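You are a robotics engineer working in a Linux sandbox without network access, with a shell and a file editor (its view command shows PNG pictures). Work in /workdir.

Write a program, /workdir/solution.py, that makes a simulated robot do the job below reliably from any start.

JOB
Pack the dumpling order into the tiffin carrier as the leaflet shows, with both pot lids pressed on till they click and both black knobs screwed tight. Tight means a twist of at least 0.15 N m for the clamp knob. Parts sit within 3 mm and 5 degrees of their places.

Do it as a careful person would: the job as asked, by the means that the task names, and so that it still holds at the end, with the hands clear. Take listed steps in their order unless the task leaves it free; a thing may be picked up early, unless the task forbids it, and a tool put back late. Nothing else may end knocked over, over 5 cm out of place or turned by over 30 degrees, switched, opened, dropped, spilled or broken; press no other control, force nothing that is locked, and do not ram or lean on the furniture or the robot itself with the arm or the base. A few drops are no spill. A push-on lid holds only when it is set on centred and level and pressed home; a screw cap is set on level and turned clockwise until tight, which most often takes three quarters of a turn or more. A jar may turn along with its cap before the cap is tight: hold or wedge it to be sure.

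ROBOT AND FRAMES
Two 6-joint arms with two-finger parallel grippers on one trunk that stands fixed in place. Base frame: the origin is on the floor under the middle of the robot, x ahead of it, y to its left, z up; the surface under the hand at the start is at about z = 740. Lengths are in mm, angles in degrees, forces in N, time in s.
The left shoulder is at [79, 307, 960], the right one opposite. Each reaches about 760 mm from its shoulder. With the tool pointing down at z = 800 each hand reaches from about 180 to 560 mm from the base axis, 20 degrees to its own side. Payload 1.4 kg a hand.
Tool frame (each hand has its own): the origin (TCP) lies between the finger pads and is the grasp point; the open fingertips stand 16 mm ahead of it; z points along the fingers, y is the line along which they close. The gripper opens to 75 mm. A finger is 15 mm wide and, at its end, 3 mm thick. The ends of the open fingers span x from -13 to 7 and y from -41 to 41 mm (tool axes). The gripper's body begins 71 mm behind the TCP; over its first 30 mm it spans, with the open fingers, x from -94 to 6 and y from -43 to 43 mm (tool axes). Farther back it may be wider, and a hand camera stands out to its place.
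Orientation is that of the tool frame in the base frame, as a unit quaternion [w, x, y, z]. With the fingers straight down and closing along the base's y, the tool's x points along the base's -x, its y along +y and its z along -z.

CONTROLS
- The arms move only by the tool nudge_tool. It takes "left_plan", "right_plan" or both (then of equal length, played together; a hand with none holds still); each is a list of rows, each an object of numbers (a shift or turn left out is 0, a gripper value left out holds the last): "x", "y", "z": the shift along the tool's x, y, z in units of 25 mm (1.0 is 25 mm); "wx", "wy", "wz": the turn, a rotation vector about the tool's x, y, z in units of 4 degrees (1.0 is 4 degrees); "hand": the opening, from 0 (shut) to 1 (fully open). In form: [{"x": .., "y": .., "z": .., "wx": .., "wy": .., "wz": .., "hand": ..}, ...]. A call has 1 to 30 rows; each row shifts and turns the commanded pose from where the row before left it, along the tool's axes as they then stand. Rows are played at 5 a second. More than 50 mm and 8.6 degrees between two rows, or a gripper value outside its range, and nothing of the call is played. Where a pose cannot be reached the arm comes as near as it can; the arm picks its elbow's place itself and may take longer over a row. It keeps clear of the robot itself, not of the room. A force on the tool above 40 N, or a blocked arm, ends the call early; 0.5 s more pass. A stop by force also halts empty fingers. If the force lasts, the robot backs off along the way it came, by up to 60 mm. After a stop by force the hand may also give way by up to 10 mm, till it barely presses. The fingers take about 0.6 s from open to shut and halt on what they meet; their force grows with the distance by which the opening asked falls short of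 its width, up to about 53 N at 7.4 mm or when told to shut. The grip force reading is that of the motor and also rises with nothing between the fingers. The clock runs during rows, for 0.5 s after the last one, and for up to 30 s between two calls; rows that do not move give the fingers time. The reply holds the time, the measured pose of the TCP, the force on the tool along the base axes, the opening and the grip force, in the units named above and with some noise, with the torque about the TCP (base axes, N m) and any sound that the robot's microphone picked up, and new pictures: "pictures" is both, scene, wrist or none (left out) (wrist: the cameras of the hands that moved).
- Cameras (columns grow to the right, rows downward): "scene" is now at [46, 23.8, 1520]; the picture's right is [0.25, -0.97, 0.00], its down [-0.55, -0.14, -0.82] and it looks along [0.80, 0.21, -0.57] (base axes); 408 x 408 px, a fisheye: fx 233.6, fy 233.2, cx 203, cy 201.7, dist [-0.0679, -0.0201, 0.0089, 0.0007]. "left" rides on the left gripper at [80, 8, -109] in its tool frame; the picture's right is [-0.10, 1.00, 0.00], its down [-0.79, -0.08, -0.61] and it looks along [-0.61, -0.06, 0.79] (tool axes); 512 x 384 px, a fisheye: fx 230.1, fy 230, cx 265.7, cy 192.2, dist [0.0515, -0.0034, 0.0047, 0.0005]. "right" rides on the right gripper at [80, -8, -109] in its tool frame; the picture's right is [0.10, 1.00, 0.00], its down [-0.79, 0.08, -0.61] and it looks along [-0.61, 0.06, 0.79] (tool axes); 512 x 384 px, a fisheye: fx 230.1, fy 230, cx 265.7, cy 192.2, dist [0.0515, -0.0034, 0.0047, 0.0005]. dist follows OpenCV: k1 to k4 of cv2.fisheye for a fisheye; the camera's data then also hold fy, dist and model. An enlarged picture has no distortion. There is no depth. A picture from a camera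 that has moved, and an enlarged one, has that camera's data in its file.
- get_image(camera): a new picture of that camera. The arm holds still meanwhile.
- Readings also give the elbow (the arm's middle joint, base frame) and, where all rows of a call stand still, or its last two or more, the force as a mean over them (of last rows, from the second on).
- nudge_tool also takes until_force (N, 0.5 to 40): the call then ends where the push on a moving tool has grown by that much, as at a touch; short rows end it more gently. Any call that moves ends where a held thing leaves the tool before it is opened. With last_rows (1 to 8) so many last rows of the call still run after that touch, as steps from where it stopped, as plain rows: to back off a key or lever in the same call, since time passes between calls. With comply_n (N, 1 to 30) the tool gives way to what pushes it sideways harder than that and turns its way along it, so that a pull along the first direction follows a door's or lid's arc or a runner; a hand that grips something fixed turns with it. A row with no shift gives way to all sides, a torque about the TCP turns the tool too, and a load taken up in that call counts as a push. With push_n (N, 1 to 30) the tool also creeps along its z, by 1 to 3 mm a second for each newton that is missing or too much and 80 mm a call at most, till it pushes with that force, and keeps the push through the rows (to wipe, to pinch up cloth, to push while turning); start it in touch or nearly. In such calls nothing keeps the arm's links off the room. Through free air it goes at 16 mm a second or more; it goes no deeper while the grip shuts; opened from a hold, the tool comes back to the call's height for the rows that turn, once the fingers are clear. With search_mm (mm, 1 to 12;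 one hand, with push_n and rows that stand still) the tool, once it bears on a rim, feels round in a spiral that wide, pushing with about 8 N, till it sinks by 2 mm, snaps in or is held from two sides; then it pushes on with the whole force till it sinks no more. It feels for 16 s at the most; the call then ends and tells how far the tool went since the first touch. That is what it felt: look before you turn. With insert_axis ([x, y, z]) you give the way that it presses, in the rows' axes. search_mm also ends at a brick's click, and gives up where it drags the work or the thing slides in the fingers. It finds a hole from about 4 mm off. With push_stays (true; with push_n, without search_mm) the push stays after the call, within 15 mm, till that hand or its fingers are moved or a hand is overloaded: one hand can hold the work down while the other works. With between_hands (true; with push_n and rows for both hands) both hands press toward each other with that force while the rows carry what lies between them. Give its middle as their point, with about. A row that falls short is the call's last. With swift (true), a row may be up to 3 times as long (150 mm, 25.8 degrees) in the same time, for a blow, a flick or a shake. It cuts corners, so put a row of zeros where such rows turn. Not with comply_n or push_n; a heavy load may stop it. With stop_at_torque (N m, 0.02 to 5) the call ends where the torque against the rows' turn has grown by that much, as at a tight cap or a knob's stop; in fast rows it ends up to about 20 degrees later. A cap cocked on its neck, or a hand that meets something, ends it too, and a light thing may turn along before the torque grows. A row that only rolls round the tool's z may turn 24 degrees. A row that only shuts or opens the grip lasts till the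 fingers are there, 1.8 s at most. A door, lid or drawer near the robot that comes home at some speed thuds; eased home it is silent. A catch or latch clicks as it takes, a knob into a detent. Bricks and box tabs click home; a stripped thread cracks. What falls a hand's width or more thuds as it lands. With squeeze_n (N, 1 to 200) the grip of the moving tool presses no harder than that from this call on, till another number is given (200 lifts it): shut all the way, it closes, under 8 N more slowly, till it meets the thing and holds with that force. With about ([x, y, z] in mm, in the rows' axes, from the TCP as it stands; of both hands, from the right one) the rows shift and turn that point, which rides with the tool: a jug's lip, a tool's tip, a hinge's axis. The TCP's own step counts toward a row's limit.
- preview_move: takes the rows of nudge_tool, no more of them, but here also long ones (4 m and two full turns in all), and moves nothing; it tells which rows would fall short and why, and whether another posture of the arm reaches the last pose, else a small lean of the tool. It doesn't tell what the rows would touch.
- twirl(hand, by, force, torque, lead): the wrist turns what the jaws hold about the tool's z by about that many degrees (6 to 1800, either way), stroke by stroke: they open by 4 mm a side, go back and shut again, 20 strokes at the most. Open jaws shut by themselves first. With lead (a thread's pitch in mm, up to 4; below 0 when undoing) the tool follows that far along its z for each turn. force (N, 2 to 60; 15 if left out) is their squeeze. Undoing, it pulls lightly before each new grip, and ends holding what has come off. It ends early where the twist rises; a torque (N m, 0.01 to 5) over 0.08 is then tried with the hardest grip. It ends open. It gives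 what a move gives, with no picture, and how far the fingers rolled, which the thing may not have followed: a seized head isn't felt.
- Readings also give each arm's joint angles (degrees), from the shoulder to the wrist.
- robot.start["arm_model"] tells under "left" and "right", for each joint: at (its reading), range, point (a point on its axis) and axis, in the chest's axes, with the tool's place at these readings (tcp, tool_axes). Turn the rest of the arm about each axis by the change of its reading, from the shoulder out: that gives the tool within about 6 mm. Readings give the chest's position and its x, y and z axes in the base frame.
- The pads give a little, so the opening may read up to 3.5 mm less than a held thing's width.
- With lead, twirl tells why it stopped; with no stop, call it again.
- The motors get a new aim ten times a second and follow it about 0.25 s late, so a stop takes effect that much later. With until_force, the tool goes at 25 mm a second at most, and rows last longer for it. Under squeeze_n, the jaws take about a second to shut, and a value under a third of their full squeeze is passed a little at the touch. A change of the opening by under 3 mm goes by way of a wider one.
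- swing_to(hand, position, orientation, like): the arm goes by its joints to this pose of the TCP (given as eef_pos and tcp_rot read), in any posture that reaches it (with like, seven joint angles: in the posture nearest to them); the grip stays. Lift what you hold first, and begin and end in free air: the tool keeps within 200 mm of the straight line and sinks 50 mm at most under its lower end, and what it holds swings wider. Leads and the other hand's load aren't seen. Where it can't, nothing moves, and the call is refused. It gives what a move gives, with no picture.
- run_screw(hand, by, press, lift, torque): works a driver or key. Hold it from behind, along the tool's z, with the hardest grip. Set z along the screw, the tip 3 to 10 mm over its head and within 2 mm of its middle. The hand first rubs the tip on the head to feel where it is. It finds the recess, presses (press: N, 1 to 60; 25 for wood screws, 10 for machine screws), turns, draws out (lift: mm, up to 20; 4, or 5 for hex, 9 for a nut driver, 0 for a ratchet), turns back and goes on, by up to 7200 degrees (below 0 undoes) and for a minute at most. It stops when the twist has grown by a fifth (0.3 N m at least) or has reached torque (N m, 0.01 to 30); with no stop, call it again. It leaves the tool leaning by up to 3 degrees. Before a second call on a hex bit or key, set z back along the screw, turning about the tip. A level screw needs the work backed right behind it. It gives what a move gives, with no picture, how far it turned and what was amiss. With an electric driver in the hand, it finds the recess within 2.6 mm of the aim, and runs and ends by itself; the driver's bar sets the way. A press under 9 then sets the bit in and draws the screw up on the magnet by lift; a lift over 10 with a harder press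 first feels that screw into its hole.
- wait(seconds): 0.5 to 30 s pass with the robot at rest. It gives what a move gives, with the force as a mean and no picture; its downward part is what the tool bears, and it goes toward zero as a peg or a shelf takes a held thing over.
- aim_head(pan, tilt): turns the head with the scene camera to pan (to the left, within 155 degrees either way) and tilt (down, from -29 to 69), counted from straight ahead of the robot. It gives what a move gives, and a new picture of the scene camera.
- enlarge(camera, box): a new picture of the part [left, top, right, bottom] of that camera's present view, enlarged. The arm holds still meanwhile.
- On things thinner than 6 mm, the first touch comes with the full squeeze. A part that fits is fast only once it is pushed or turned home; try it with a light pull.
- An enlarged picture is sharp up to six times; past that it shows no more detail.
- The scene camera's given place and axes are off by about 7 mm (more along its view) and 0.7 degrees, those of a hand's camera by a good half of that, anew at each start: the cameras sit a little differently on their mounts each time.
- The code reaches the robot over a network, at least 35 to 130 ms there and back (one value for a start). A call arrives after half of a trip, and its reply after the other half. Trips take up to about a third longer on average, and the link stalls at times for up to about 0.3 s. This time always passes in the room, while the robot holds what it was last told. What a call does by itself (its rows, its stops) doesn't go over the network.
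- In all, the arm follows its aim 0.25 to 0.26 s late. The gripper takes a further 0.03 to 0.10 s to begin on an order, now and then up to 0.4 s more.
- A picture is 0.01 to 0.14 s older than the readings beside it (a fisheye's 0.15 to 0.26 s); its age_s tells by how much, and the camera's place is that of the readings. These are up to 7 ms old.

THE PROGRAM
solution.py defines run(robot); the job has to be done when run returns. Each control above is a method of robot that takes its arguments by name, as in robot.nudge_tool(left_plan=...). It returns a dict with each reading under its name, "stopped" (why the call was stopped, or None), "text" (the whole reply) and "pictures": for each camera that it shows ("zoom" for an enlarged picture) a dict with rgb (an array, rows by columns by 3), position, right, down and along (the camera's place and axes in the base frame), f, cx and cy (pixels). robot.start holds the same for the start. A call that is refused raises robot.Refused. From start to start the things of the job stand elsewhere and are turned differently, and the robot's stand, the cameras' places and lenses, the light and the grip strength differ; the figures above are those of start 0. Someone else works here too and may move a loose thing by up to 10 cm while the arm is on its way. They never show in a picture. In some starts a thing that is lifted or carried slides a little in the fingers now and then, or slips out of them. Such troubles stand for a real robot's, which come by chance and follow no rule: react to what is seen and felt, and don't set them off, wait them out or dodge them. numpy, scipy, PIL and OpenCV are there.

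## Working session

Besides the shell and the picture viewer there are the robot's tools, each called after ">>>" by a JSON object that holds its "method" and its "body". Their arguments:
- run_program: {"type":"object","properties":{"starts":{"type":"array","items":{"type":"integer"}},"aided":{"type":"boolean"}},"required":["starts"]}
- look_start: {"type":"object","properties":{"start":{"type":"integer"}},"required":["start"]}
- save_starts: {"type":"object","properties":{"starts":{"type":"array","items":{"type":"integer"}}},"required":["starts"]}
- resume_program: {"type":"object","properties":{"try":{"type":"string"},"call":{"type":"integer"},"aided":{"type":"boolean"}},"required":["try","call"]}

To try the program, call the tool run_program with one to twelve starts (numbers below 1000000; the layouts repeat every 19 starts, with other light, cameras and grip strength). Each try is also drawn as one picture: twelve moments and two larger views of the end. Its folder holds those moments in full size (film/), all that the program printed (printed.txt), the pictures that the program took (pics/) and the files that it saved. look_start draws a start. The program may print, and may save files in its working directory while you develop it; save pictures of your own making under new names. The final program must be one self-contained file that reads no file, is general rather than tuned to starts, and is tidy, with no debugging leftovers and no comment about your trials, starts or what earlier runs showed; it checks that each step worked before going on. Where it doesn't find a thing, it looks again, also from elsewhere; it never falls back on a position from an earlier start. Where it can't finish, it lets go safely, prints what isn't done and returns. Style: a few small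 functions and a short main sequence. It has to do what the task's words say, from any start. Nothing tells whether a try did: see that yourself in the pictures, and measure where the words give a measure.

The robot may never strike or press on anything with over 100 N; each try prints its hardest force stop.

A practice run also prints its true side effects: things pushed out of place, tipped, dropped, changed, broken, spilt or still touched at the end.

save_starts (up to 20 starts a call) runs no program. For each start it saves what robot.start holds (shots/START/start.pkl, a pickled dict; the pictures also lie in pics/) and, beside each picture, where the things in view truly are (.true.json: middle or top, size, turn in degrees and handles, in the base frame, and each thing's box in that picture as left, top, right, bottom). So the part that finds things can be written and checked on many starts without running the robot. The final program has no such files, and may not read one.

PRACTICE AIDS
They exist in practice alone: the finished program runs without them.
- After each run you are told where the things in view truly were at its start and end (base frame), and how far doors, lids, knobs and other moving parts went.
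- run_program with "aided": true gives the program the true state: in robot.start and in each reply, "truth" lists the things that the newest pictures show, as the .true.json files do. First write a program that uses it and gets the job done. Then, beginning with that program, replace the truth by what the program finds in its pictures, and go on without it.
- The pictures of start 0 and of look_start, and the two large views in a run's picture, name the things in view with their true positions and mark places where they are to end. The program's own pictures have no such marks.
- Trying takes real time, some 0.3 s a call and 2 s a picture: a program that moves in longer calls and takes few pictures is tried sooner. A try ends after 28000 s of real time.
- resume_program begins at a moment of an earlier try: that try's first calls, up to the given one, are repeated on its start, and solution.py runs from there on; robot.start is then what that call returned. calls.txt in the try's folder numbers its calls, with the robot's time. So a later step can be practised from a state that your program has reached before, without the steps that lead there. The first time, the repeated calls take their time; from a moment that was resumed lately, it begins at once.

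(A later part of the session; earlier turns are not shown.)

```bash
cd /workdir; cat src/e_arm.py src/f_world.py
```

```text
# ---------------------------------------------------------------- an arm

SIDES = {"left": 1, "right": -1}
# Base, shoulder, elbow, wrist pitch, wrist yaw and roll: each joint's place on the link before it, and its axis.
JOINTS = [((60, 0, 960), 2), ((20, 0, 0), 1), ((0, 0, 264), 1), ((245, 0, 60), 1), ((74, 0, 0), 2), ((0, 0, 0), 0)]
LIMITS = np.array([(-100, 100), (-85, 115), (20, 170), (-86, 86), (-84, 84), (-114, 114)])
SLACK = np.array([.15, .45, .35, .25, .28, .18])    # degrees by which a joint trails its aim
UPPER_ARM, FOREARM, FOREARM_BEND = 264.0, np.hypot(245, 60), np.degrees(np.arctan2(60, 245))
WRIST_TO_TOOL = pose((166.3, 0, -44), rot(0, 90, 0))
# How far the readings may err: each joint, the pose of the arm's foot and that of the tool.
DOUBT = np.diag(np.r_[.5, 1, .5, 4, 1.5, 2, 9, 9, 9, .7, .7, .7, 2, 2, 2, .4, .4, .4] ** 2)


class Setback(Exception):
    """Something is not as expected: look again and start the step afresh."""


def links(side, q):
    """The poses of the forearm, the wrist and the tool at the joint angles (any number of them)."""
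    poses = [flat(0, 300 * SIDES[side], 0)]
    for (place, axis), angle in zip(JOINTS, np.moveaxis(q - (0, 0, 90, 0, 0, 0), -1, 0)):
        poses.append(poses[-1] @ pose(place, rot(np.multiply.outer(angle, np.eye(3)[axis]))))
    return poses[3], poses[4], poses[6] @ WRIST_TO_TOOL


def inverse(side, T):
    """The joint angles for tool poses (any number of them); the elbow is straight where they are too far."""
    W = T @ inv(WRIST_TO_TOOL)
    x, y, z = np.moveaxis(W[..., :3, 3] - (60, 300 * SIDES[side], 960), -1, 0)
    base = np.arctan2(y, x)
    c, s = np.cos(base)[..., None], np.sin(base)[..., None]
    ahead, aside = c * W[..., 0, :3] + s * W[..., 1, :3], c * W[..., 1, :3] - s * W[..., 0, :3]
    pitch = np.arctan2(-W[..., 2, 0], ahead[..., 0])
    r, z = np.hypot(x, y) - 20 - 74 * np.cos(pitch), z + 74 * np.sin(pitch)
    bend = np.arccos(np.clip((r * r + z * z - UPPER_ARM ** 2 - FOREARM ** 2) / (2 * UPPER_ARM * FOREARM), -1, 1))
    shoulder = np.arctan2(r, z) - np.arctan2(FOREARM * np.sin(bend), UPPER_ARM + FOREARM * np.cos(bend))
    elbow = bend + np.radians(FOREARM_BEND)
    return np.degrees(np.stack([base, shoulder, elbow, pitch - shoulder - elbow + np.pi / 2,
                                np.arcsin(np.clip(aside[..., 0], -1, 1)), np.arctan2(-aside[..., 2], aside[..., 1])], -1))


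def between(A, B, step=30.0, turn=6.0):
    """Poses from A (left out) to B in a straight line."""
    d = gap(A, B)
    count = int(max(norm(d[:3]) / step, norm(d[3:]) / turn)) + 1
    return [shifted(A, d[:3] * k / count, d[3:] * k / count) for k in range(1, count + 1)]


def sweep(start, end, step):
    """Joint angles from start (left out) to end, all joints at once."""
    return np.linspace(start, end, int((abs(end - start) * (1, 1, .8, .7, .7, .5)).max() / step) + 2)[1:]


class Arm:
    """Moves a hand to true poses. How the readings err is learnt from the hand's camera."""

    def __init__(self, robot, side):
        self.robot, self.side = robot, side
        self.errors, self.doubt = np.zeros(18), DOUBT
        self.rest = (np.zeros(6), np.zeros(3))      # what the last look left unexplained, and where
        self.parts = [Thing(kind, np.eye(4)) for kind in ("forearm", "wrist", "hand")]
        for part, shape in zip(self.parts, (FOREARM_SHAPE, WRIST_SHAPE, None)):
            part.shape, part.margin = shape, 1.5
        self.hand, self.held = self.parts[2], None
        self.pads = Thing("pads", np.eye(4))        # carries the held thing, and shifts as that slides
        self.take(robot.start)
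        self.command, self.target = self.read, self.q
        self.sense, self.bias = np.ones(6), np.zeros(6)     # each joint's last direction, and its sag
        self.camera = Thing("camera", inv(self.read) @ camera_pose(robot.start["pictures"][side]))
        self.camera.parent = self.pads.parent = self.hand
        self.whole = View(robot.start["pictures"][side], self.camera)
        usual = pose((450, 250 * SIDES[side], 800), DOWN)
        self.learn(inverse(side, usual), usual, (5, 5, 5, 99, 99, 99))

    def take(self, reply):
        w, x, y, z = reply[self.side + "_tcp_rot"]
        self.read = pose(reply[self.side + "_eef_pos"], Rotation.from_quat([x, y, z, w]).as_matrix())
        self.q, self.width = inverse(self.side, self.read), reply[self.side + "_gripper_width"]
        self.reply, self.hand.shape = reply, hand_shape(round(self.width))
        for part, T in zip(self.parts, (*self.model(self.q)[:2], self.true(self.q))):
            part.T = T

    def model(self, q, errors=None):
        """Where the forearm, the wrist and the tool are at these readings of the joints."""
        e = self.errors if errors is None else errors
        forearm, wrist, tool = (pose(e[6:9], rot(e[9:12])) @ T for T in links(self.side, q + e[:6]))
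        return forearm, wrist, tool @ pose(e[12:15], rot(e[15:]))

    def joints(self, T):
        """The readings of the joints that the model gives for tool poses."""
        e = self.errors
        return inverse(self.side, inv(pose(e[6:9], rot(e[9:12]))) @ T @ inv(pose(e[12:15], rot(e[15:])))) - e[:6]

    def room(self, T):
        """How many degrees the joints stay inside their limits at tool poses; below 0 is out of reach."""
        q = self.joints(T)
        q[..., 2] += min(self.errors[2], 0)
        return np.minimum(q - LIMITS[:, 0], LIMITS[:, 1] - q).min(-1)

    def leftover(self, T):
        return self.rest[0] * np.exp(-(norm(T[:3, 3] - self.rest[1]) / 150) ** 2)

    def true(self, q):
        T = self.model(q)[2]
        return shifted(T, *np.split(self.leftover(T), 2))

    def aim(self, T):
        return self.joints(shifted(T, *np.split(-self.leftover(T), 2)))

    def slopes(self, q):
        T = self.model(q)[2]
        return np.array([gap(T, self.model(q, self.errors + d)[2]) for d in np.eye(18) * .01]).T / .01

    def uncertainty(self):
        """How far the hand may be off (see fit); less where it has just looked."""
        J = np.kron(np.eye(2), self.hand.T[:3, :3].T) @ self.slopes(self.q)
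        play = min(1 + norm(self.hand.at - self.rest[1]) / 100, 2.5)
        return np.hypot(np.sqrt(np.diag(J @ self.doubt @ J.T)), play * np.repeat([1, .25], 3))

    def learn(self, q, T, noise=(1.5, 1.5, 1.5, .35, .35, .35)):
        """Takes in that at the readings q the hand is truly at T."""
        J, before = self.slopes(q), self.errors
        gain = self.doubt @ J.T @ inv(J @ self.doubt @ J.T + np.diag(np.square(noise)))
        for _ in range(3):
            self.errors = before + gain @ (gap(self.model(q)[2], T) + J @ (self.errors - before))
        self.doubt = self.doubt - gain @ J @ self.doubt + 1e-4 * DOUBT
        self.rest = (gap(self.model(q)[2], T), T[:3, 3].copy())

    def commands(self, path):
        """The poses to command for joint angles, each joint led by as much as its friction holds it back."""
        aims, far = [], self.target
        for q in path:
            self.sense = np.where((q - far) * self.sense < -.1, -self.sense, self.sense)
            far = np.where((q - far) * self.sense > 0, q, far)
            aims.append(np.clip(q + self.sense * SLACK + self.bias, *(LIMITS + (-2, 2)).T))
        self.target = path[-1]
        return links(self.side, np.array(aims))[2]

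    def follow(self, path, **options):
        return play({self: path}, **options)

    def move(self, goal, step=20.0, **options):
        """Goes to the goal in a straight line."""
        return self.follow([self.aim(T) for T in between(self.true(self.target), goal, step, step / 4)], **options)

    def trim(self, share=.85):
        """Makes up for how far the arm is off its aim."""
        self.bias = np.clip(self.bias + share * (self.target - self.q), -4, 4)

    def miss(self, goal, spots=((0, 0, 0),)):
        """How far the spots (tool frame) are from where the goal has them; height counts less."""
        return norm((apply(goal, spots) - apply(self.hand.T, spots)) * (1, 1, .7), axis=1).max()

    def arrive(self, goal, tolerance, spots=((0, 0, 0),), tries=6):
        """Comes down to the goal again and again, always the same way, till it is met."""
        wanted = self.aim(goal)
        back = self.aim(shifted(goal, 5 * UP)) - wanted
        back += np.where(abs(back) > .15, np.sign(back), -self.sense) * .25
        for k in range(tries):
            self.follow([*sweep(self.target, wanted + back, 2), *(wanted + back * share for share in (1, .5, 0))])
            if self.miss(goal, spots) < tolerance or k == tries - 1:
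                return
            self.trim(.5 if k else .85)

    def reset(self):
        """Sets the commanded pose anew, as after a stop it is only roughly known."""
        x, y, z, w = Rotation.from_matrix(self.command[:3, :3]).as_quat().tolist()
        self.take(self.robot.swing_to(hand=self.side, position=self.command[:3, 3].tolist(), orientation=[w, x, y, z]))
        self.bias = np.zeros(6)

    def grip(self, opening, force=200):
        self.take(self.robot.nudge_tool(**{self.side + "_plan": [{"hand": opening / 75}, {}]}, squeeze_n=force))
        return self.width

    def snap(self, around=None, size=60):
        """A view of the hand's camera: all of it, or enlarged to size (mm) round a point."""
        if around is None:
            return View(self.robot.get_image(camera=self.side)["pictures"][self.side], self.camera)
        return enlarged(self.robot, self.side, self.whole, around, size)


def play(paths, opening=None, **options):
    """Takes each arm through its joint angles and lets it come to rest. Returns why it stopped early, if it did."""
    commands = {arm: arm.commands(path) for arm, path in paths.items()}
    stages = [{arm: arm.command for arm in paths}]
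    for goals in zip(*commands.values()):
        lines = [between(stages[-1][arm], goal, 48, 8.4) for arm, goal in zip(paths, goals)]
        stages += [{arm: line[min(k, len(line) - 1)] for arm, line in zip(paths, lines)}
                   for k in range(max(map(len, lines)))]
    stages += stages[-1:] * 2
    for first in range(0, len(stages) - 1, 30):
        poses = {arm: [stage[arm] for stage in stages[first:first + 31]] for arm in paths}
        plans = {arm.side + "_plan": [row(A, B, opening) for A, B in zip(line, line[1:])] for arm, line in poses.items()}
        reply = next(iter(paths)).robot.nudge_tool(**plans, **options)
        for arm, line in poses.items():
            arm.take(reply)
            arm.command = line[-1]
            if reply["stopped"]:
                arm.target, arm.command = arm.q, arm.read
        if reply["stopped"]:
            return reply["stopped"]


def row(A, B, opening):
    step = inv(A) @ B
    values = dict(zip(("x", "y", "z", "wx", "wy", "wz"), np.r_[step[:3, 3] / 25, rotvec(step) / 4].round(5).tolist()))
    return values if opening is None else {**values, "hand": opening / 75}


def enlarged(robot, name, whole, around, size):
    middle, half = whole.pixels(around), whole.f[0] * size / 2 / norm(around - whole.camera.at)
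    half = min(max(half, whole.size[0] / 12), whole.size[1] / 2 - 1)
    middle = np.clip(middle, half, whole.size - half)
    area = [int(v) for v in (*(middle - half), *(middle + half))]
    return View(robot.enlarge(camera=name, box=area)["pictures"]["zoom"], whole.camera)


# ---------------------------------------------------------------- what is where

PARKED = np.array([0, -25, 85, 45, 0, 0.0])     # joint angles: raised, and out of the scene camera's sight
SLIDE = np.array([1.5, .5, 1.5, .3, 1.5, .5])   # how far a held thing may shift between two looks (see fit)
SCENE_PLAY = np.array([1.5, 1.5, 1.5, .15, .15, .15])
STACK = ("frame", "blue tin", "yellow tin", "red tin", "cover")


class World:
    """The things of the job as last seen, and the ways to look at them."""

    def __init__(self, robot):
        self.robot, self.things, self.bounds, self.busy = robot, [], None, None
        self.arms = [Arm(robot, side) for side in SIDES]
        picture = robot.aim_head(pan=0, tilt=55)["pictures"]["scene"]
        self.head = Thing("camera", camera_pose(picture))
        self.whole = View(picture, self.head)

    def of_kind(self, kind):
        return [thing for thing in self.things if thing.kind == kind]

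    def hiders(self):
        return self.things + [part for arm in self.arms for part in arm.parts]

    def missing(self):
        return {kind: KIT[kind][0] - len(self.of_kind(kind)) for kind in KIT if len(self.of_kind(kind)) < KIT[kind][0]}

    def stack(self):
        """The frame and the tins and cover on it, from the bottom up."""
        return sorted((thing for thing in self.things if thing.kind in STACK
                       and (thing.kind == "frame" or thing.parent in self.things)), key=lambda thing: thing.at[2])

    def forget(self, thing):
        self.things = [other for other in self.things if not other.rides_on(thing)]

    def survey(self):
        """Checks the known things and seeks the others with the scene camera; the arms must be parked."""
        places = [(x, y, TABLE + 10) for x in (430, 690) for y in (20, -210, -440, 250, 480)]
        views = [enlarged(self.robot, "scene", self.whole, np.array(p), 320) for p in places]
        top, known = TopView(views, self.bounds), {thing: level(2, 1) for thing in self.things if not thing.parent}
        self.review(top, fit(views, self.things, self.hiders(), {self.head: SCENE_PLAY, **known}, 5))
        self.seek(top)
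        if not self.bounds:
            for _ in range(2):
                fit(views, self.things, self.things,
                    {self.head: np.array([1, 1, 9, .7, .7, .1]), **{thing: level(20, 3) for thing in self.things}}, 3)
            top = TopView(views)
            self.bounds, self.ground = top.bounds, ndimage.maximum_filter(top.strangers(self.things), 25)

    def review(self, top, shares):
        """Forgets the loose things that are no longer where they were, and follows the carrier if it was moved."""
        stack = self.stack()
        for thing, (share, seen) in shares.items():
            if not thing.parent and thing not in stack[:len(stack) > 1] and share < .4 and seen > 8:
                self.forget(thing)
        if len(stack) > 1 and shares[stack[-1]][0] < .35:
            others = [thing for thing in self.things if not thing.rides_on(stack[0])]
            for found in top.find(stack[-1].kind, 1, others, stack[-1].at[2]):
                turn = yaw_of(stack[0].T) + wrap(yaw_of(found.T) - yaw_of(stack[0].T), 180)
                stack[0].T = flat(*found.at[:2], TABLE, turn)

    def seek(self, top):
        """Seeks what is missing on the bare table, then in tins and on the carrier."""
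        for kind, count in self.missing().items():
            self.things += top.find(kind, count, self.things)
        floors = [thing.at[2] + TIN_FLOOR for thing in self.stack()[1:]]
        for z in [TABLE + TIN_FLOOR] + floors[-1:] if self.bounds else ():
            for kind, count in self.missing().items():
                self.things += top.find(kind, count, self.things, z, among=True)

    def look(self, arm, free={}, close=(), reach=6.0):
        """Corrects the poses of the hand, of what it holds and of the free things. Returns how well each is seen.

        close: points and sizes for enlarged views, with which the scene camera looks too.
        """
        views = [arm.snap()] + [arm.snap(*spot) for spot in close]
        free = {arm.hand: arm.uncertainty(), **({arm.pads: SLIDE} if arm.held else {}), **free}
        if close:
            views += [enlarged(self.robot, "scene", self.whole, np.mean([p for p, _ in close], 0), 280)]
            free[self.head] = SCENE_PLAY
        shown = [thing for thing in self.things if views[0].shows(apply(thing.T, thing.shape.corners[::5])).any()]
        loose = {thing: level(1, .5 * bool(thing.shape.period)) for thing in shown if not thing.parent}
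        fit(views, shown, self.hiders(), free, reach)
        shares = fit(views, shown, self.hiders(), {**loose, **free}, 2)
        arm.learn(arm.q, arm.hand.T)
        self.views = views
        for thing in loose:
            if shares[thing][0] < .2 and shares[thing][1] > 25 and norm(thing.at - arm.camera.at) < 320:
                self.follow_up(thing, views[0])
        return collections.defaultdict(lambda: (0, 0), shares)

    def follow_up(self, thing, view):
        """Seeks a thing that isn't seen at its place round about it, in this view and with the scene camera."""
        others = [other for other in self.hiders() if other is not thing]
        for view in (view, enlarged(self.robot, "scene", self.whole, thing.at, 380)):
            for found in TopView([view], self.bounds).find(thing.kind, 1, others):
                if norm(found.at - thing.at) < 130:
                    thing.T = found.T
                    return

    def find_fingertips(self, arm):
        """Corrects where the camera sits on the hand."""
        tips = Thing("fingertips", arm.hand.T)
        tips.shape = fingertips_shape(arm.width)
        views = [arm.snap(), arm.snap(arm.hand.at, 120)]
        return [fit(views, [tips], [], {arm.camera: np.array([4, 4, 4, 0, 0, 0])}, reach) for reach in (9, 3)][-1][tips]

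    def find_bearings(self, arm):
        """Turns the hand's pose till the coloured things fall where its camera sees them."""
        view, start = arm.snap(), arm.hand.T
        hsv = cv2.cvtColor(view.rgb, cv2.COLOR_RGB2HSV)
        turns = np.array(list(itertools.product(range(-8, 9, 2), range(-12, 13, 2), range(-6, 7, 2))))
        backs = np.array([start @ inv(shifted(start, 0, turn)) for turn in turns])
        scores = -.002 * (turns ** 2).sum(1)
        for thing in self.things:
            _, look, length, width, heights = KIT[thing.kind]
            if look in ("red", "blue", "yellow", "leaf", "green"):
                seen = cv2.GaussianBlur(np.float32(has_hue(hsv, look)), (0, 0), 2)
                for rim, weight in ((-8, 1), (24, -.5)):
                    points = apply(thing.T, outline(length + rim, width + rim, 8, np.mean(heights), steps=3))
                    points = points @ backs[:, :3, :3].transpose(0, 2, 1) + backs[:, None, :3, 3]
                    u, v = np.moveaxis(np.clip(view.pixels(points), 0, view.size - 1).astype(int), -1, 0)
                    scores += weight * (seen[v, u] * view.shows(points)).mean(1)
        arm.hand.T = shifted(start, 0, turns[scores.argmax()])
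        for reach in (16, 6):
            shares = fit([view], self.things, self.hiders(), {arm.hand: np.array([8, 8, 8, 3, 3, 3])}, reach)
        arm.learn(arm.q, arm.hand.T)
        return agreement(shares)
```

```bash
cd /workdir; cat src/g_plan.py
```

```text
# ---------------------------------------------------------------- grasps, and ways to carry things

# pick: the tool on the thing as it lies; hold: the same once the closing fingers have drawn it in line.
Grasp = collections.namedtuple("Grasp", "pick hold opening cost")
Way = collections.namedtuple("Way", "arm grasp goal cost")
NEAR, WIDE = 2.0, 10.0      # clearance where the hand has looked, and on its way
# For things gripped from above: their width, and how high the fingertips stay above their foot.
TOP_GRIPS = {"parcel": (28, 7.5), "pot": (38, 9), "dish": (35, 9), "lid": (45, 2), "knob": (26, 3.5), "cover": (23, 4.5)}


def attitude(yaw=0, pitch=0, lean=0):
    """Tool axes: pitched about the line along which the fingers close, and that line leaning."""
    return rot(0, 0, yaw) @ rot(lean, 0, 0) @ rot(0, -pitch, 0) @ DOWN


def from_above(kind, x, R):
    width, floor = TOP_GRIPS[kind]
    tips = box((-7, 7), (-width / 2 - 3, width / 2 + 3), [5]) @ R.T
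    return backed(pose((x, 0, floor - tips[:, 2].min()), R), 11)


def tin_grasps():
    """One long wall between the fingers; a leaning hand reaches farther, and tips the empty tin up as it shuts."""
    for side, flip, x, pitch, lean in itertools.product(
            (0, 180), (0, 180), (0, -20, 20, -32, 32, -55, 55), (0, -10, 10, -20, 20, -32, 32, 45), (0, 10, 20, 30, 38, 44)):
        rim, depth = flat(0, 0, 0, side) @ pose((x, -41, TIN_HEIGHT)), min(25, 28 * np.cos(np.radians(lean)))
        hold, slant = backed(pose(R=attitude(flip, pitch)), 16 - depth), depth * np.tan(np.radians(lean))
        yield Grasp(rim @ pose(R=rot(lean, 0, 0)) @ pose((0, -slant / 2, 0)) @ hold, rim @ hold, max(18, slant + 10),
                    abs(x) / 40 + abs(pitch) / 25 + (lean / 25) ** 2)


def handle_grasps():
    for yaw, x, pitch, lean in itertools.product((0, 180), (0, -15, 15), (0, -15, 15, -30, 30), range(-72, 73, 8)):
        hold = backed(pose((x, 0, 34.7), attitude(yaw, pitch, lean)), 4)
        yield Grasp(hold, hold, 28, abs(x) / 20 + abs(pitch) / 25 + (lean / 45) ** 2)


def long_grasps(kind, offsets):
    """Across a parcel or the cover's ridge; fingers that come askew turn it as they shut."""
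    manners = [(askew, 0, 11) for askew in (0, -20, 20, -35, 35, -45, 45)] + [(0, lean, 5) for lean in (0, -7, 7)]
    for yaw, x, pitch, (askew, lean, spare) in itertools.product(
            (0, 180), offsets, (0, -10, 10, -20, 20, -30, 30, 38, 45), manners):
        hold, a = from_above(kind, x, attitude(yaw, pitch)), np.radians(abs(askew))
        pick = flat(x, 0, 0, askew) @ flat(-x, 0, 0) @ from_above(kind, x, attitude(yaw, pitch, lean))
        yield Grasp(pick, hold, (TOP_GRIPS[kind][0] + 18 * np.sin(a)) / np.cos(a) + spare,
                    abs(x) / 2 / max(offsets) + (pitch / 25) ** 2 + abs(askew) / 15 + abs(lean) / 4 + (11 - spare) / 4)


def round_grasps(kind):
    for yaw, pitch in itertools.product(range(0, 360, 15), (0, -10, 10, -20, 20, 30, 38, 44, 49)):
        hold = from_above(kind, 0, attitude(yaw, pitch))
        yield Grasp(hold, hold, TOP_GRIPS[kind][0] + 12, abs(pitch) / 15)


@functools.lru_cache(None)
def grasps(kind):
    """All grasps of a kind of thing, as one Grasp of arrays."""
    family = (tin_grasps() if "tin" in kind else handle_grasps() if kind == "handle"
              else long_grasps(kind, (0, -14, 14)) if kind == "parcel"
              else long_grasps(kind, (0, -25, 25, -55, 55)) if kind == "cover" else round_grasps(kind))
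    return Grasp(*map(np.array, zip(*family)))


def clearance(world, arm, q, width, ignore, load=None):
    """For each set of joint angles, how far the arm and its load (points in the tool frame) keep from everything."""
    forearm, wrist, tool = arm.model(q)
    hand = np.vstack([hand_shape(round(width)).cloud(7), CAMERA_SHAPE.cloud(9)])
    parts = [(forearm, FOREARM_SHAPE.cloud(20), 12), (wrist, WRIST_SHAPE.cloud(20), 12),
             (tool, hand, .04 * norm(hand, axis=1) - .7)] + [(tool, load, 0)] * (load is not None)
    points = np.concatenate([apply(T, cloud) for T, cloud, _ in parts], 1)
    gaps = points[..., 2] - world.ground[cells_of(points)] + NEAR - 1
    low = points[..., 2] < TABLE + ROD_TOP + 35
    some, least = points[low], gaps[low]
    for thing in world.things:
        corners = apply(thing.T, thing.shape.corners)
        near = ((some > corners.min(0) - 30) & (some < corners.max(0) + 30)).all(1)
        if thing is not ignore and near.any():
            least[near] = np.minimum(least[near], thing.distance(some[near]))
    gaps[low] = least
    return (gaps - np.concatenate([np.broadcast_to(play, len(cloud)) for _, cloud, play in parts])).min(1)


def way_out(world, arm, T, width, ignore, load=None, least=-2.0):
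    """How far the hand must draw back from T (straight up, with a load) to be in the open; None if it can't."""
    steps = np.arange(0, 200, 8.0)
    poses = backed(T, steps) if load is None else shifted(T, np.outer(steps, UP))
    q = arm.joints(poses)
    blocked = (arm.room(poses) < min(least, 0)) | (clearance(world, arm, q, width, ignore) < least)
    count = np.argmax(np.r_[blocked, True])
    if count > 4:
        free = clearance(world, arm, q[4:count], width, None if load is None else ignore, load) > WIDE + 1
        return steps[4 + free.argmax()] if free.any() else None


def load_of(thing, hold):
    return apply(inv(hold), thing.shape.cloud(9))


def strain(arm, T):
    """A cost for poses near the end of the arm's reach."""
    room = np.minimum(arm.room(T), arm.room(shifted(T, 32 * UP)))
    return np.where(room > 1, (np.maximum(16 - room, 0) / 9) ** 2, np.inf)


def find_way(world, thing, goals, upright=False, tries=250):
    """The easiest arm, grasp and goal (of poses, each with a cost) for carrying the thing in one go."""
    family, start = grasps(thing.kind), thing.T
    poses, extra = map(np.array, zip(*goals))
    usable = ~(upright & (family.hold[:, 2, 2] > -.999))
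    costs = np.full((len(world.arms), len(family.cost), len(goals)), np.inf)
    for table, arm in zip(costs, world.arms):
        first = family.cost + strain(arm, start @ family.pick) + .3 * (arm is not world.busy)
        rows = np.isfinite(first) & usable
        table[rows] = first[rows, None] + extra + strain(arm, poses @ family.hold[rows, None])
    checked = set()
    for _ in range(tries):
        a, g, k = np.unravel_index(costs.argmin(), costs.shape)
        if np.isinf(costs[a, g, k]):
            return None
        arm, grasp = world.arms[a], Grasp(*(column[g] for column in family))
        if (a, g) not in checked and not can_stop(world, arm, thing, start, grasp.pick, grasp):
            costs[a, g] = np.inf
        elif can_stop(world, arm, thing, poses[k], grasp.hold, grasp._replace(opening=release_width(thing))):
            return Way(arm, grasp, k, costs[a, g, k])
        checked.add((a, g))
        costs[a, g, k] = np.inf


def release_width(thing):
    return TOP_GRIPS[thing.kind][0] + 5 if thing.kind in TOP_GRIPS else 24 if thing.kind == "handle" else 12


def can_stop(world, arm, thing, T, tool, grasp):
    """Whether the hand gets to and from the thing at T, both empty and with it."""
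    start, thing.T = thing.T, T
    try:
        return all(way_out(world, arm, T @ tool, grasp.opening, thing, load, NEAR) for load in (None, load_of(thing, grasp.hold)))
    finally:
        thing.T = start


def free_spots(world, thing, reserved=()):
    """Places on the table with room round them for the thing, those near it and within easy reach first."""
    others = [other for other in world.things if other is not thing]
    room = np.where(world.ground > TABLE, 0, distance_from(others + list(reserved)))
    room[:int((world.bounds[0] + 10 - CORNER[0]) / CELL)] = 0
    yaws = range(0, 180, 15 if thing.shape.size > 50 else 45) if thing.shape.period else [0]
    spots = np.array([flat(0, 0, TABLE, yaw) for yaw in yaws])
    spots = shifted(spots[:, None], box(np.arange(world.bounds[0] + 25, 720, 12), np.arange(-480, 520, 12), [0])).reshape(-1, 4, 4)
    space = room[cells_of(apply(spots, thing.shape.cloud(12)))].min(1)
    x, y = spots[:, :2, 3].T
    costs = (norm(spots[:, :2, 3] - thing.at[:2], axis=1) / 150 + np.maximum(np.hypot(x - 60, abs(y) - 300) - 470, 0) / 20
             + np.maximum(32 - space, 0) / 8 + np.maximum(world.bounds[0] + 50 - x, 0) / 20)
    costs[space < 16] = np.inf
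    while np.isfinite(costs.min()):
        best = spots[costs.argmin()]
        yield best
        costs[(norm(spots[:, :2, 3] - best[:2, 3], axis=1) < 30) & (spots[:, :2, 0] @ best[:2, 0] > .9)] = np.inf


def alike(thing, T):
    """The poses in which the thing looks as it does at T."""
    return [T @ flat(0, 0, 0, yaw) for yaw in range(0, 360, thing.shape.period or 15)]


def route(world, arm, end, width):
    """Joint angles that take the arm and its load from where it is to end, round everything."""
    held, start = arm.held, arm.target
    in_hand = inv(arm.hand.T) @ held.T if held else None
    load = load_of(held, inv(in_hand)) if held else None
    ends = np.array([start, end])
    margin = min(WIDE, clearance(world, arm, ends, width, held, load).min() - 2)

    def vias(q):
        T = arm.model(q)[2]
        inward = unit(np.r_[np.array([60, 300 * SIDES[arm.side]]) - T[:2, 3], 0])
        shifts = [up * UP + pull * inward for up in (20, 0, 50, 90, 130, 170, 230) for pull in (0, 50, 110, 180)]
        return np.clip(arm.joints(shifted(T, np.array(shifts))), *LIMITS.T)

    @functools.lru_cache(None)
    def is_free(i, j):
        q = sweep(stops[i], stops[j], 1.2)
        if held:
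            path, usual = arm.model(q)[2] @ in_hand, arm.model(ends)[2] @ in_hand
            if (tilt_of(path).max() > tilt_of(usual).max() + 15
                    or path[:, 0, 3].min() < min(world.bounds[0] + 10, usual[:, 0, 3].min() - 15)):
                return False
        gaps = clearance(world, arm, q, width, held, load)
        return gaps.min() > margin + 6 * (min(i, j) > 1)

    stops = np.vstack([ends, vias(start), vias(end)])
    places = np.c_[arm.model(stops)[2][:, :3, 3], stops]
    lengths, half = norm(places[:, None] - places, axis=-1), len(stops) // 2 + 1
    for i, j in sorted(itertools.product(range(2, half), range(half, len(stops))),
                       key=lambda ij: lengths[0, ij[0]] + lengths[ij] + lengths[ij[1], 1]):
        if is_free(0, i) and is_free(j, 1) and is_free(i, j):
            legs = [sweep(stops[a], stops[b], 3 if held else 4.5) for a, b in ((0, i), (i, j), (j, 1))]
            return np.vstack([np.vstack([leg, leg[-1]]) for leg in legs])
    raise Setback("no free path for the %s hand" % arm.side)


# ---------------------------------------------------------------- where the carrier is packed

def plate_gap(path, thing):
    """How near the frame's plate comes to the thing on its way through these poses."""
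    points = apply(inv(np.array(path)), apply(thing.T, thing.shape.cloud(12)))
    return norm(np.maximum(abs(points[..., :2]) - (75, 9.3), 0), axis=-1).min() - 31


def plan_station(world, frame):
    """A path for the frame to a place that both hands reach from above, and the things in its way."""
    options, start = [], frame.T
    yaw = yaw_of(start) + wrap(90 - yaw_of(start), 180)
    nearest = max(world.bounds[0] + 42, 370)
    for x, y, turn in itertools.product(np.arange(nearest, max(nearest, 430) + 1, 15), range(-30, 31, 15), (0, .5, .85)):
        end = flat(x, y, TABLE, yaw)
        via = flat(start[0, 3] + turn * (x - start[0, 3]), start[1, 3], TABLE, yaw) if turn else start
        path = between(start, via, 12, 2) + between(via, end, 12, 2)
        blockers = [thing for thing in world.things if thing is not frame and not thing.parent and (
            plate_gap(path, thing) < min(14, plate_gap([start], thing) - 3)
            or plate_gap([end], thing) < (14 if thing.shape.size > 50 else 36))]
        cost = sum(6 if thing.shape.size > 50 else 1 for thing in blockers) + abs(y) / 30 + max(x - 400, 0) / 40 + turn / 5
        options.append((cost, path, blockers))
    return min(options, key=lambda option: option[0])[1:]


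def rod_grasp(world, arm, frame, path):
    """How this hand holds the rod on its side all along the path, in the frame's axes."""
    poses, x = np.array([frame.T] + path[::3] + path[-1:]), ROD * SIDES[arm.side] * np.sign(frame.T[1, 0])
    options = []
    for heading, pitch in itertools.product(range(0, 61, 10), range(20, 76, 5)):
        hold = backed(pose((x, 0, 112), attitude(-np.sign(frame.T[1, 0]) * 90 - SIDES[arm.side] * heading, pitch)), 2)
        options.append((strain(arm, poses @ hold).max() + pitch / 40 + abs(heading - 25) / 40, hold))
    for cost, hold in sorted(options, key=lambda option: option[0]):
        if (np.isfinite(cost) and way_out(world, arm, frame.T @ hold, 30, frame, least=NEAR)
                and clearance(world, arm, arm.joints(poses @ hold), 30, frame).min() > WIDE):
            return hold
    raise Setback("the %s hand can't reach its rod" % arm.side)


def seats(thing, holder, x, z):
    """The poses, relative to the holder, in which the thing may be set down at x and z, each with a cost."""
    if thing.kind != "parcel":
        return [(T, 0) for T in alike(thing, flat(x, 0, z))]
    return [(T @ pose(R=rot(roll, pitch, 0)), (abs(roll) + abs(pitch)) / 8)
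            for T in alike(thing, flat(x, 0, z, 90)) for roll in (0, -6, 6) for pitch in (0, -5, 5)]
```

```bash
cd /workdir; cat src/h_moves.py src/i_main.py
```

```text
# ---------------------------------------------------------------- picking up and setting down

# For each kind: the squeeze, and the width of what lies between the fingers.
GRIPS = {"parcel": (3, 23.5), "pot": (15, 38), "dish": (15, 35), "lid": (25, 45), "knob": (25, 25.7),
         "cover": (40, 23), "handle": (40, 14.4), "frame": (200, 5.8)}
TIN_GRIP = (200, 2.8)


def expect(condition, trouble):
    if not condition:
        raise Setback(trouble)


def go(arm, goal, step=20.0, **options):
    stopped = arm.move(goal, step, **options)
    expect(not stopped and arm.miss(goal) < 35, stopped or "the %s hand is blocked" % arm.side)


def park(world, arm):
    if abs(arm.target - PARKED).max() > 5:
        stopped = arm.follow(route(world, arm, PARKED, arm.width))
        expect(not stopped, stopped)


def travel(world, arm, goal, opening=None):
    stopped = arm.follow(route(world, arm, arm.aim(goal), opening or arm.width), opening=opening)
    expect(not stopped, stopped)


def use(world, arm):
    """Gets the other arm out of this one's way."""
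    for other in world.arms:
        if other is not arm:
            park(world, other)
    world.busy = arm


def see(world, arm, thing, shift, close=()):
    """Looks at a thing that lies flat and may be off by about shift."""
    free = {thing: level(shift, shift * 30 / thing.shape.size * bool(thing.shape.period))}
    share, seen = world.look(arm, free, close, max(6, 1.6 * shift))[thing]
    expect(share > .4 and seen > 8, "the %s is not where it was" % thing.kind)


def reach_for(world, arm, thing, tool, opening):
    """Brings the open fingers round the thing, to the pose tool in its frame."""
    back = way_out(world, arm, thing.T @ tool, opening, thing)
    expect(back, "no room for the hand at the %s" % thing.kind)
    travel(world, arm, backed(thing.T @ tool, back), opening)
    see(world, arm, thing, 4)
    arm.arrive(backed(thing.T @ tool, 26), 1.5)
    see(world, arm, thing, 1.5)
    go(arm, thing.T @ tool, 7)
    if 1.4 < arm.miss(thing.T @ tool) < 8:
        arm.trim(.6)
        arm.arrive(thing.T @ tool, 1.4, tries=2)
    expect(arm.miss(thing.T @ tool) < 4, "the hand can't get to the %s" % thing.kind)


def pick_up(world, arm, thing, grasp):
    use(world, arm)
    reach_for(world, arm, thing, grasp.pick, grasp.opening)
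    tool, (force, width) = thing.T @ grasp.pick, GRIPS.get(thing.kind, TIN_GRIP)
    up = way_out(world, arm, tool, grasp.opening, thing, load_of(thing, grasp.hold)) or 40
    arm.pads.local = pose(apply(inv(arm.hand.T), tool[:3, 3]) * (1, 0, 1))
    arm.grip(0, force)
    expect(max(width - 5, 1.2) < arm.width < width + 4, "the fingers missed the %s" % thing.kind)
    arm.held, thing.parent, thing.local = thing, arm.pads, inv(grasp.hold)
    if thing.kind == "parcel":
        thing.shape = parcel_shape(arm.width + .5)
    go(arm, shifted(tool, up * UP), 10)
    arm.trim()
    check_held(world, arm, 2)


def check_held(world, arm, play=1, close=(), free={}):
    """Measures how the thing lies in the fingers."""
    thing = arm.held
    shares = world.look(arm, {arm.pads: SLIDE * (play, 1, play, 1, play, 1), **free}, close, 4 + 2 * play)
    expect(shares[thing][0] > .35, "the %s has slipped" % thing.kind)
    return shares


def holding_at(arm, T):
    """The tool's pose at which what it holds is at T."""
    return T @ inv(arm.held.T) @ arm.hand.T


def clearance_over(world, arm, T):
    """How far above T the held thing is in the open; None if the hand can't lift it there."""
    tool = holding_at(arm, T)
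    return way_out(world, arm, tool, arm.width, arm.held, load_of(arm.held, inv(T) @ tool))


def bring(world, arm, goal):
    """Carries the held thing to the open air over its goal."""
    up = clearance_over(world, arm, goal)
    expect(up, "no room to set the %s down" % arm.held.kind)
    travel(world, arm, holding_at(arm, shifted(goal, up * UP)))


def align(world, arm, holder, seat, height, tolerance, close=False):
    """Holds the thing over its seat (a pose in the holder's frame), by eye."""
    thing = arm.held
    ends = [(x, 0, 0) for x in (-1, 1)] * np.array(thing.shape.corners[:, 0].max() * .9 * bool(thing.shape.period))
    for k in range(6):
        spots = [(apply(thing.T, end + (0, 0, 12)), 70) for end in np.unique(ends, axis=0)] if close and k else ()
        shares = check_held(world, arm, close=spots)
        expect(agreement({part: shares[part] for part in world.stack()}) > .25, "the carrier is not where it was")
        tool, spots = holding_at(arm, shifted(holder.T @ seat, height * UP)), apply(inv(arm.hand.T) @ thing.T, ends)
        if k and arm.miss(tool, spots) < tolerance:
            return
        arm.arrive(tool, .8 * tolerance, spots)


def let_go(world, arm, holder, seat):
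    """Opens the fingers and draws them back; should they meet something as they open, it tries a little higher."""
    thing = arm.held
    for _ in range(3):
        if arm.grip(release_width(thing)) > release_width(thing) - 2:
            break
        arm.grip(0, GRIPS.get(thing.kind, TIN_GRIP)[0])
        go(arm, shifted(arm.true(arm.target), 2.5 * UP))
    arm.held, arm.bias, thing.shape = None, arm.bias * .3, SHAPES[thing.kind]
    thing.parent, thing.local = None if holder is ROOM else holder, seat
    go(arm, backed(arm.hand.T, way_out(world, arm, arm.hand.T, arm.width, thing) or 56), 9)


def is_home(world, arm, thing):
    """Whether a thing that the rods or a pot centre has gone all the way down."""
    seat, spots = thing.local, thing.shape.corners * (1, 1, 0)
    close = [(apply(thing.T, (0, 0, 10)), 2.4 * thing.shape.size)]
    share, _ = world.look(arm, {thing: np.array([.7, .7, 3, 2, 2, .5 * bool(thing.shape.period)])}, close)[thing]
    proud, thing.local = (apply(thing.local, spots)[:, 2] - seat[2, 3]).max(), seat
    return share > .4 and proud < 3.5


def set_down(world, arm, holder, seat):
    """Sets the held thing on the table or into a tin."""
    bring(world, arm, holder.T @ seat)
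    if holder is ROOM:
        check_held(world, arm)
        arm.arrive(holding_at(arm, shifted(seat, 10 * UP)), 2)
    else:
        align(world, arm, holder, seat, 10, 1.2)
    go(arm, holding_at(arm, holder.T @ seat), 4)
    thing = arm.held
    let_go(world, arm, holder, seat)
    see(world, arm, thing, 2.5)


def thread(world, arm, frame, seat):
    """Lowers the held thing's two eyes over the rods, down to its seat."""
    thing = arm.held
    eyes = np.array([(x, 0, EYE_TOP - 3 if "tin" in thing.kind else 0) for x in (-ROD, ROD)])
    above = ROD_TOP - eyes[0, 2] - seat[2, 3]
    bring(world, arm, frame.T @ seat)
    for _ in range(6):
        align(world, arm, frame, seat, above + 4, .8, close=True)
        go(arm, holding_at(arm, shifted(frame.T @ seat, (above - 10) * UP)), 2.5)
        check_held(world, arm, 2, [(p, 70) for p in apply(thing.T, eyes)])
        at = apply(inv(frame.T) @ thing.T, eyes)
        if at[:, 2].max() < ROD_TOP - 4.5 and norm(abs(at[:, :2]) - (ROD, 0), axis=1).max() < 3:
            break
        go(arm, shifted(arm.hand.T, 14 * UP), 5)
    else:
        raise Setback("the %s won't go onto the rods" % thing.kind)
    for height in [*np.arange(above - 50, 10, -45), 6, -2]:
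        go(arm, holding_at(arm, shifted(frame.T @ seat, height * UP)), 5)
        check_held(world, arm)
    let_go(world, arm, frame, seat)
    if not is_home(world, arm, thing):
        thing.attach(None)


ROOM = Thing("room", np.eye(4))


def put_aside(world, thing, reserved):
    spots = itertools.islice(free_spots(world, thing, reserved), 12)
    goals = [(T, k / 4) for k, spot in enumerate(spots) for T in alike(thing, spot)]
    way = goals and find_way(world, thing, goals)
    if way:
        pick_up(world, way.arm, thing, way.grasp)
        set_down(world, way.arm, ROOM, goals[way.goal][0])
    return bool(way)


def draw_frame(world, frame, path):
    """Draws the frame along the path with a hand on each rod."""
    holds = {arm: rod_grasp(world, arm, frame, path) for arm in world.arms}
    for arm, hold in holds.items():
        reach_for(world, arm, frame, hold, 30)
    for arm in holds:
        arm.grip(0)
        expect(3 < arm.width < 8, "the fingers missed a rod")
    play({arm: [arm.aim(shifted(T @ hold, 6 * UP)) for T in path[:1] + path] for arm, hold in holds.items()})
    for arm in holds:
        arm.trim()
    play({arm: [arm.aim(shifted(path[-1] @ hold, z * UP)) for z in (6, 6, 3, 0, -3)] for arm, hold in holds.items()})
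    shift = np.mean([arm.hand.at - (path[-1] @ hold)[:3, 3] for arm, hold in holds.items()], 0)
    frame.T = shifted(path[-1], shift * (1, 1, 0))
    for arm in holds:
        arm.grip(30)
        arm.bias = arm.bias * 0
    for arm in holds:
        go(arm, backed(arm.hand.T, way_out(world, arm, arm.hand.T, 30, frame) or 56), 9)
        see(world, arm, frame, 6)


def fetch_frame(world):
    frame = world.of_kind("frame")[0]
    path, blockers = plan_station(world, frame)
    reserved = [Thing("frame", T) for T in [*path[::2], *shifted(path[-1], box((-20, 20), (-20, 20), [0]))]]
    while blockers:
        moved = next((thing for thing in blockers if put_aside(world, thing, reserved)), None)
        expect(moved, "the frame's way can't be cleared")
        blockers.remove(moved)
    draw_frame(world, frame, path)


# ---------------------------------------------------------------- the job

Step = collections.namedtuple("Step", "kind holder x z")
LEAFLET = [Step("blue tin", "frame", 0, PLATE), *(Step("parcel", "blue tin", x, TIN_FLOOR) for x in BAYS),
           Step("yellow tin", "frame", 0, PLATE + TIN_HEIGHT), *(Step("parcel", "yellow tin", x, TIN_FLOOR) for x in BAYS),
           Step("red tin", "frame", 0, PLATE + 2 * TIN_HEIGHT), Step("dish", "red tin", 0, TIN_FLOOR),
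           *(Step("pot", "red tin", x, TIN_FLOOR) for x in RINGS), *(Step("lid", "red tin", x, 20) for x in RINGS),
           Step("cover", "frame", 0, 115), Step("handle", "frame", 0, 129),
           *(Step("knob", "frame", x, 132) for x in (-ROD, ROD))]


def fills(thing, step):
    """Whether the thing lies at the step's place."""
    if thing.kind != step.kind or not thing.parent or thing.parent.kind != step.holder:
        return False
    turn = wrap(yaw_of(thing.local) - 90 * (thing.kind == "parcel"), 180) * bool(thing.shape.period)
    return norm(thing.local[:3, 3] - (step.x, 0, step.z)) < 2.4 and abs(turn) < 4


def open_steps(world):
    return [step for step in LEAFLET if not any(fills(thing, step) for thing in world.things)]


def choose(world, step):
    """The thing that is easiest to bring to the step's place, with its way and its seat."""
    holder, choices = world.of_kind(step.holder)[0], []
    for thing in world.of_kind(step.kind):
        if not any(fills(thing, other) for other in LEAFLET):
            options = seats(thing, holder, step.x, step.z)
            way = find_way(world, thing, [(holder.T @ T, cost) for T, cost in options], step.kind == "knob")
            if way:
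                choices.append((way.cost - 99 * bool(thing.parent), thing, way, options[way.goal][0]))
    expect(choices, "no %s can be brought" % step.kind)
    return min(choices, key=lambda choice: choice[0])[1:]


def pack(world, step):
    thing, way, seat = choose(world, step)
    holder = world.of_kind(step.holder)[0]
    pick_up(world, way.arm, thing, way.grasp)
    (thread if step.holder == "frame" else set_down)(world, way.arm, holder, seat)
    expect(fills(thing, step), "the %s is not in its place" % step.kind)


def outlook(arm, x, y, z, pitch=0, roll=0):
    """A pose from which the hand's camera overlooks the table; y and roll count toward the arm's own side."""
    side = SIDES[arm.side]
    return pose((x, y * side, z), attitude(-8 * side, pitch) @ rot(0, 0, roll * side))


def get_ready(world):
    """Finds the parts, and learns where the hands and their cameras truly are."""
    play({arm: sweep(arm.q, PARKED, 5) for arm in world.arms})
    world.survey()
    for arm in world.arms:
        world.find_fingertips(arm)
        arm.follow(sweep(arm.q, arm.aim(outlook(arm, 430, 220, 940)), 5))
        world.find_bearings(arm)
        for T in (outlook(arm, 560, 250, 920, pitch=30), outlook(arm, 480, 260, 900, roll=75)):
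            travel(world, arm, T)
            world.look(arm, reach=10)
        park(world, arm)


def lay_down(world, arm):
    """Puts the held thing on the nearest free spot that the hand reaches."""
    thing = arm.held
    for spot in itertools.islice(free_spots(world, thing), 60):
        for T in sorted(alike(thing, spot), key=lambda T: strain(arm, holding_at(arm, T))):
            if np.isfinite(strain(arm, holding_at(arm, T))) and clearance_over(world, arm, T):
                return set_down(world, arm, ROOM, T)
    raise Setback("no room for the %s" % thing.kind)


def withdraw(world, arm):
    """Ends whatever the hand was doing: it lays down what it still holds, opens and parks."""
    thing = arm.held
    if thing:
        force, width = GRIPS.get(thing.kind, TIN_GRIP)
        if arm.grip(0, force) > max(width - 5, 1.2):
            go(arm, shifted(arm.hand.T, (clearance_over(world, arm, thing.T) or 20) * UP), 6)
            check_held(world, arm, 5)
            lay_down(world, arm)
        else:
            arm.held = None
            world.forget(thing)
    if abs(arm.target - PARKED).max() > 5:
        arm.grip(min(arm.width + 8, 75))
        if clearance(world, arm, arm.q[None], arm.width, None)[0] < WIDE:
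            go(arm, backed(arm.hand.T, 40), 8)
        park(world, arm)
        arm.reset()


def find_missing(world):
    """Looks for what the scene camera didn't find with the hands' cameras."""
    for arm, (x, y) in itertools.product(world.arms, ((480, 120), (480, 380), (380, 200))):
        if world.missing():
            use(world, arm)
            travel(world, arm, outlook(arm, x, y, 960, pitch=15), 75)
            world.look(arm)
            world.seek(TopView([arm.snap()], world.bounds))
    expect(not world.missing(), "not found: %s" % ", ".join(world.missing()))


def take_stock(world):
    for arm in world.arms:
        withdraw(world, arm)
    world.survey()
    find_missing(world)


def frame_is_near(world):
    frame = world.of_kind("frame")[0]
    return (frame.at[0] < max(world.bounds[0] + 42, 430) + 20 and abs(frame.at[1]) < 50
            and abs(wrap(yaw_of(frame.T) - 90, 180)) < 15)


def work(world):
    """Does the open steps in order, and takes stock after each setback. Returns when done or getting nowhere."""
    setbacks, unsure = collections.Counter(), bool(world.missing())
    while (steps := open_steps(world)) and setbacks[steps[0]] < 4:
        try:
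            if unsure:
                take_stock(world)
                unsure = False
            elif len(world.stack()) == 1 and not frame_is_near(world):
                fetch_frame(world)
            else:
                pack(world, steps[0])
        except (Setback, world.robot.Refused) as trouble:
            print("Setback:", trouble)
            setbacks[steps[0]] += 1
            unsure = True


def run(robot):
    world = World(robot)
    get_ready(world)
    work(world)
    for arm in world.arms:
        withdraw(world, arm)
    for step in open_steps(world):
        print("Not done: %s in the %s" % step[:2])
```

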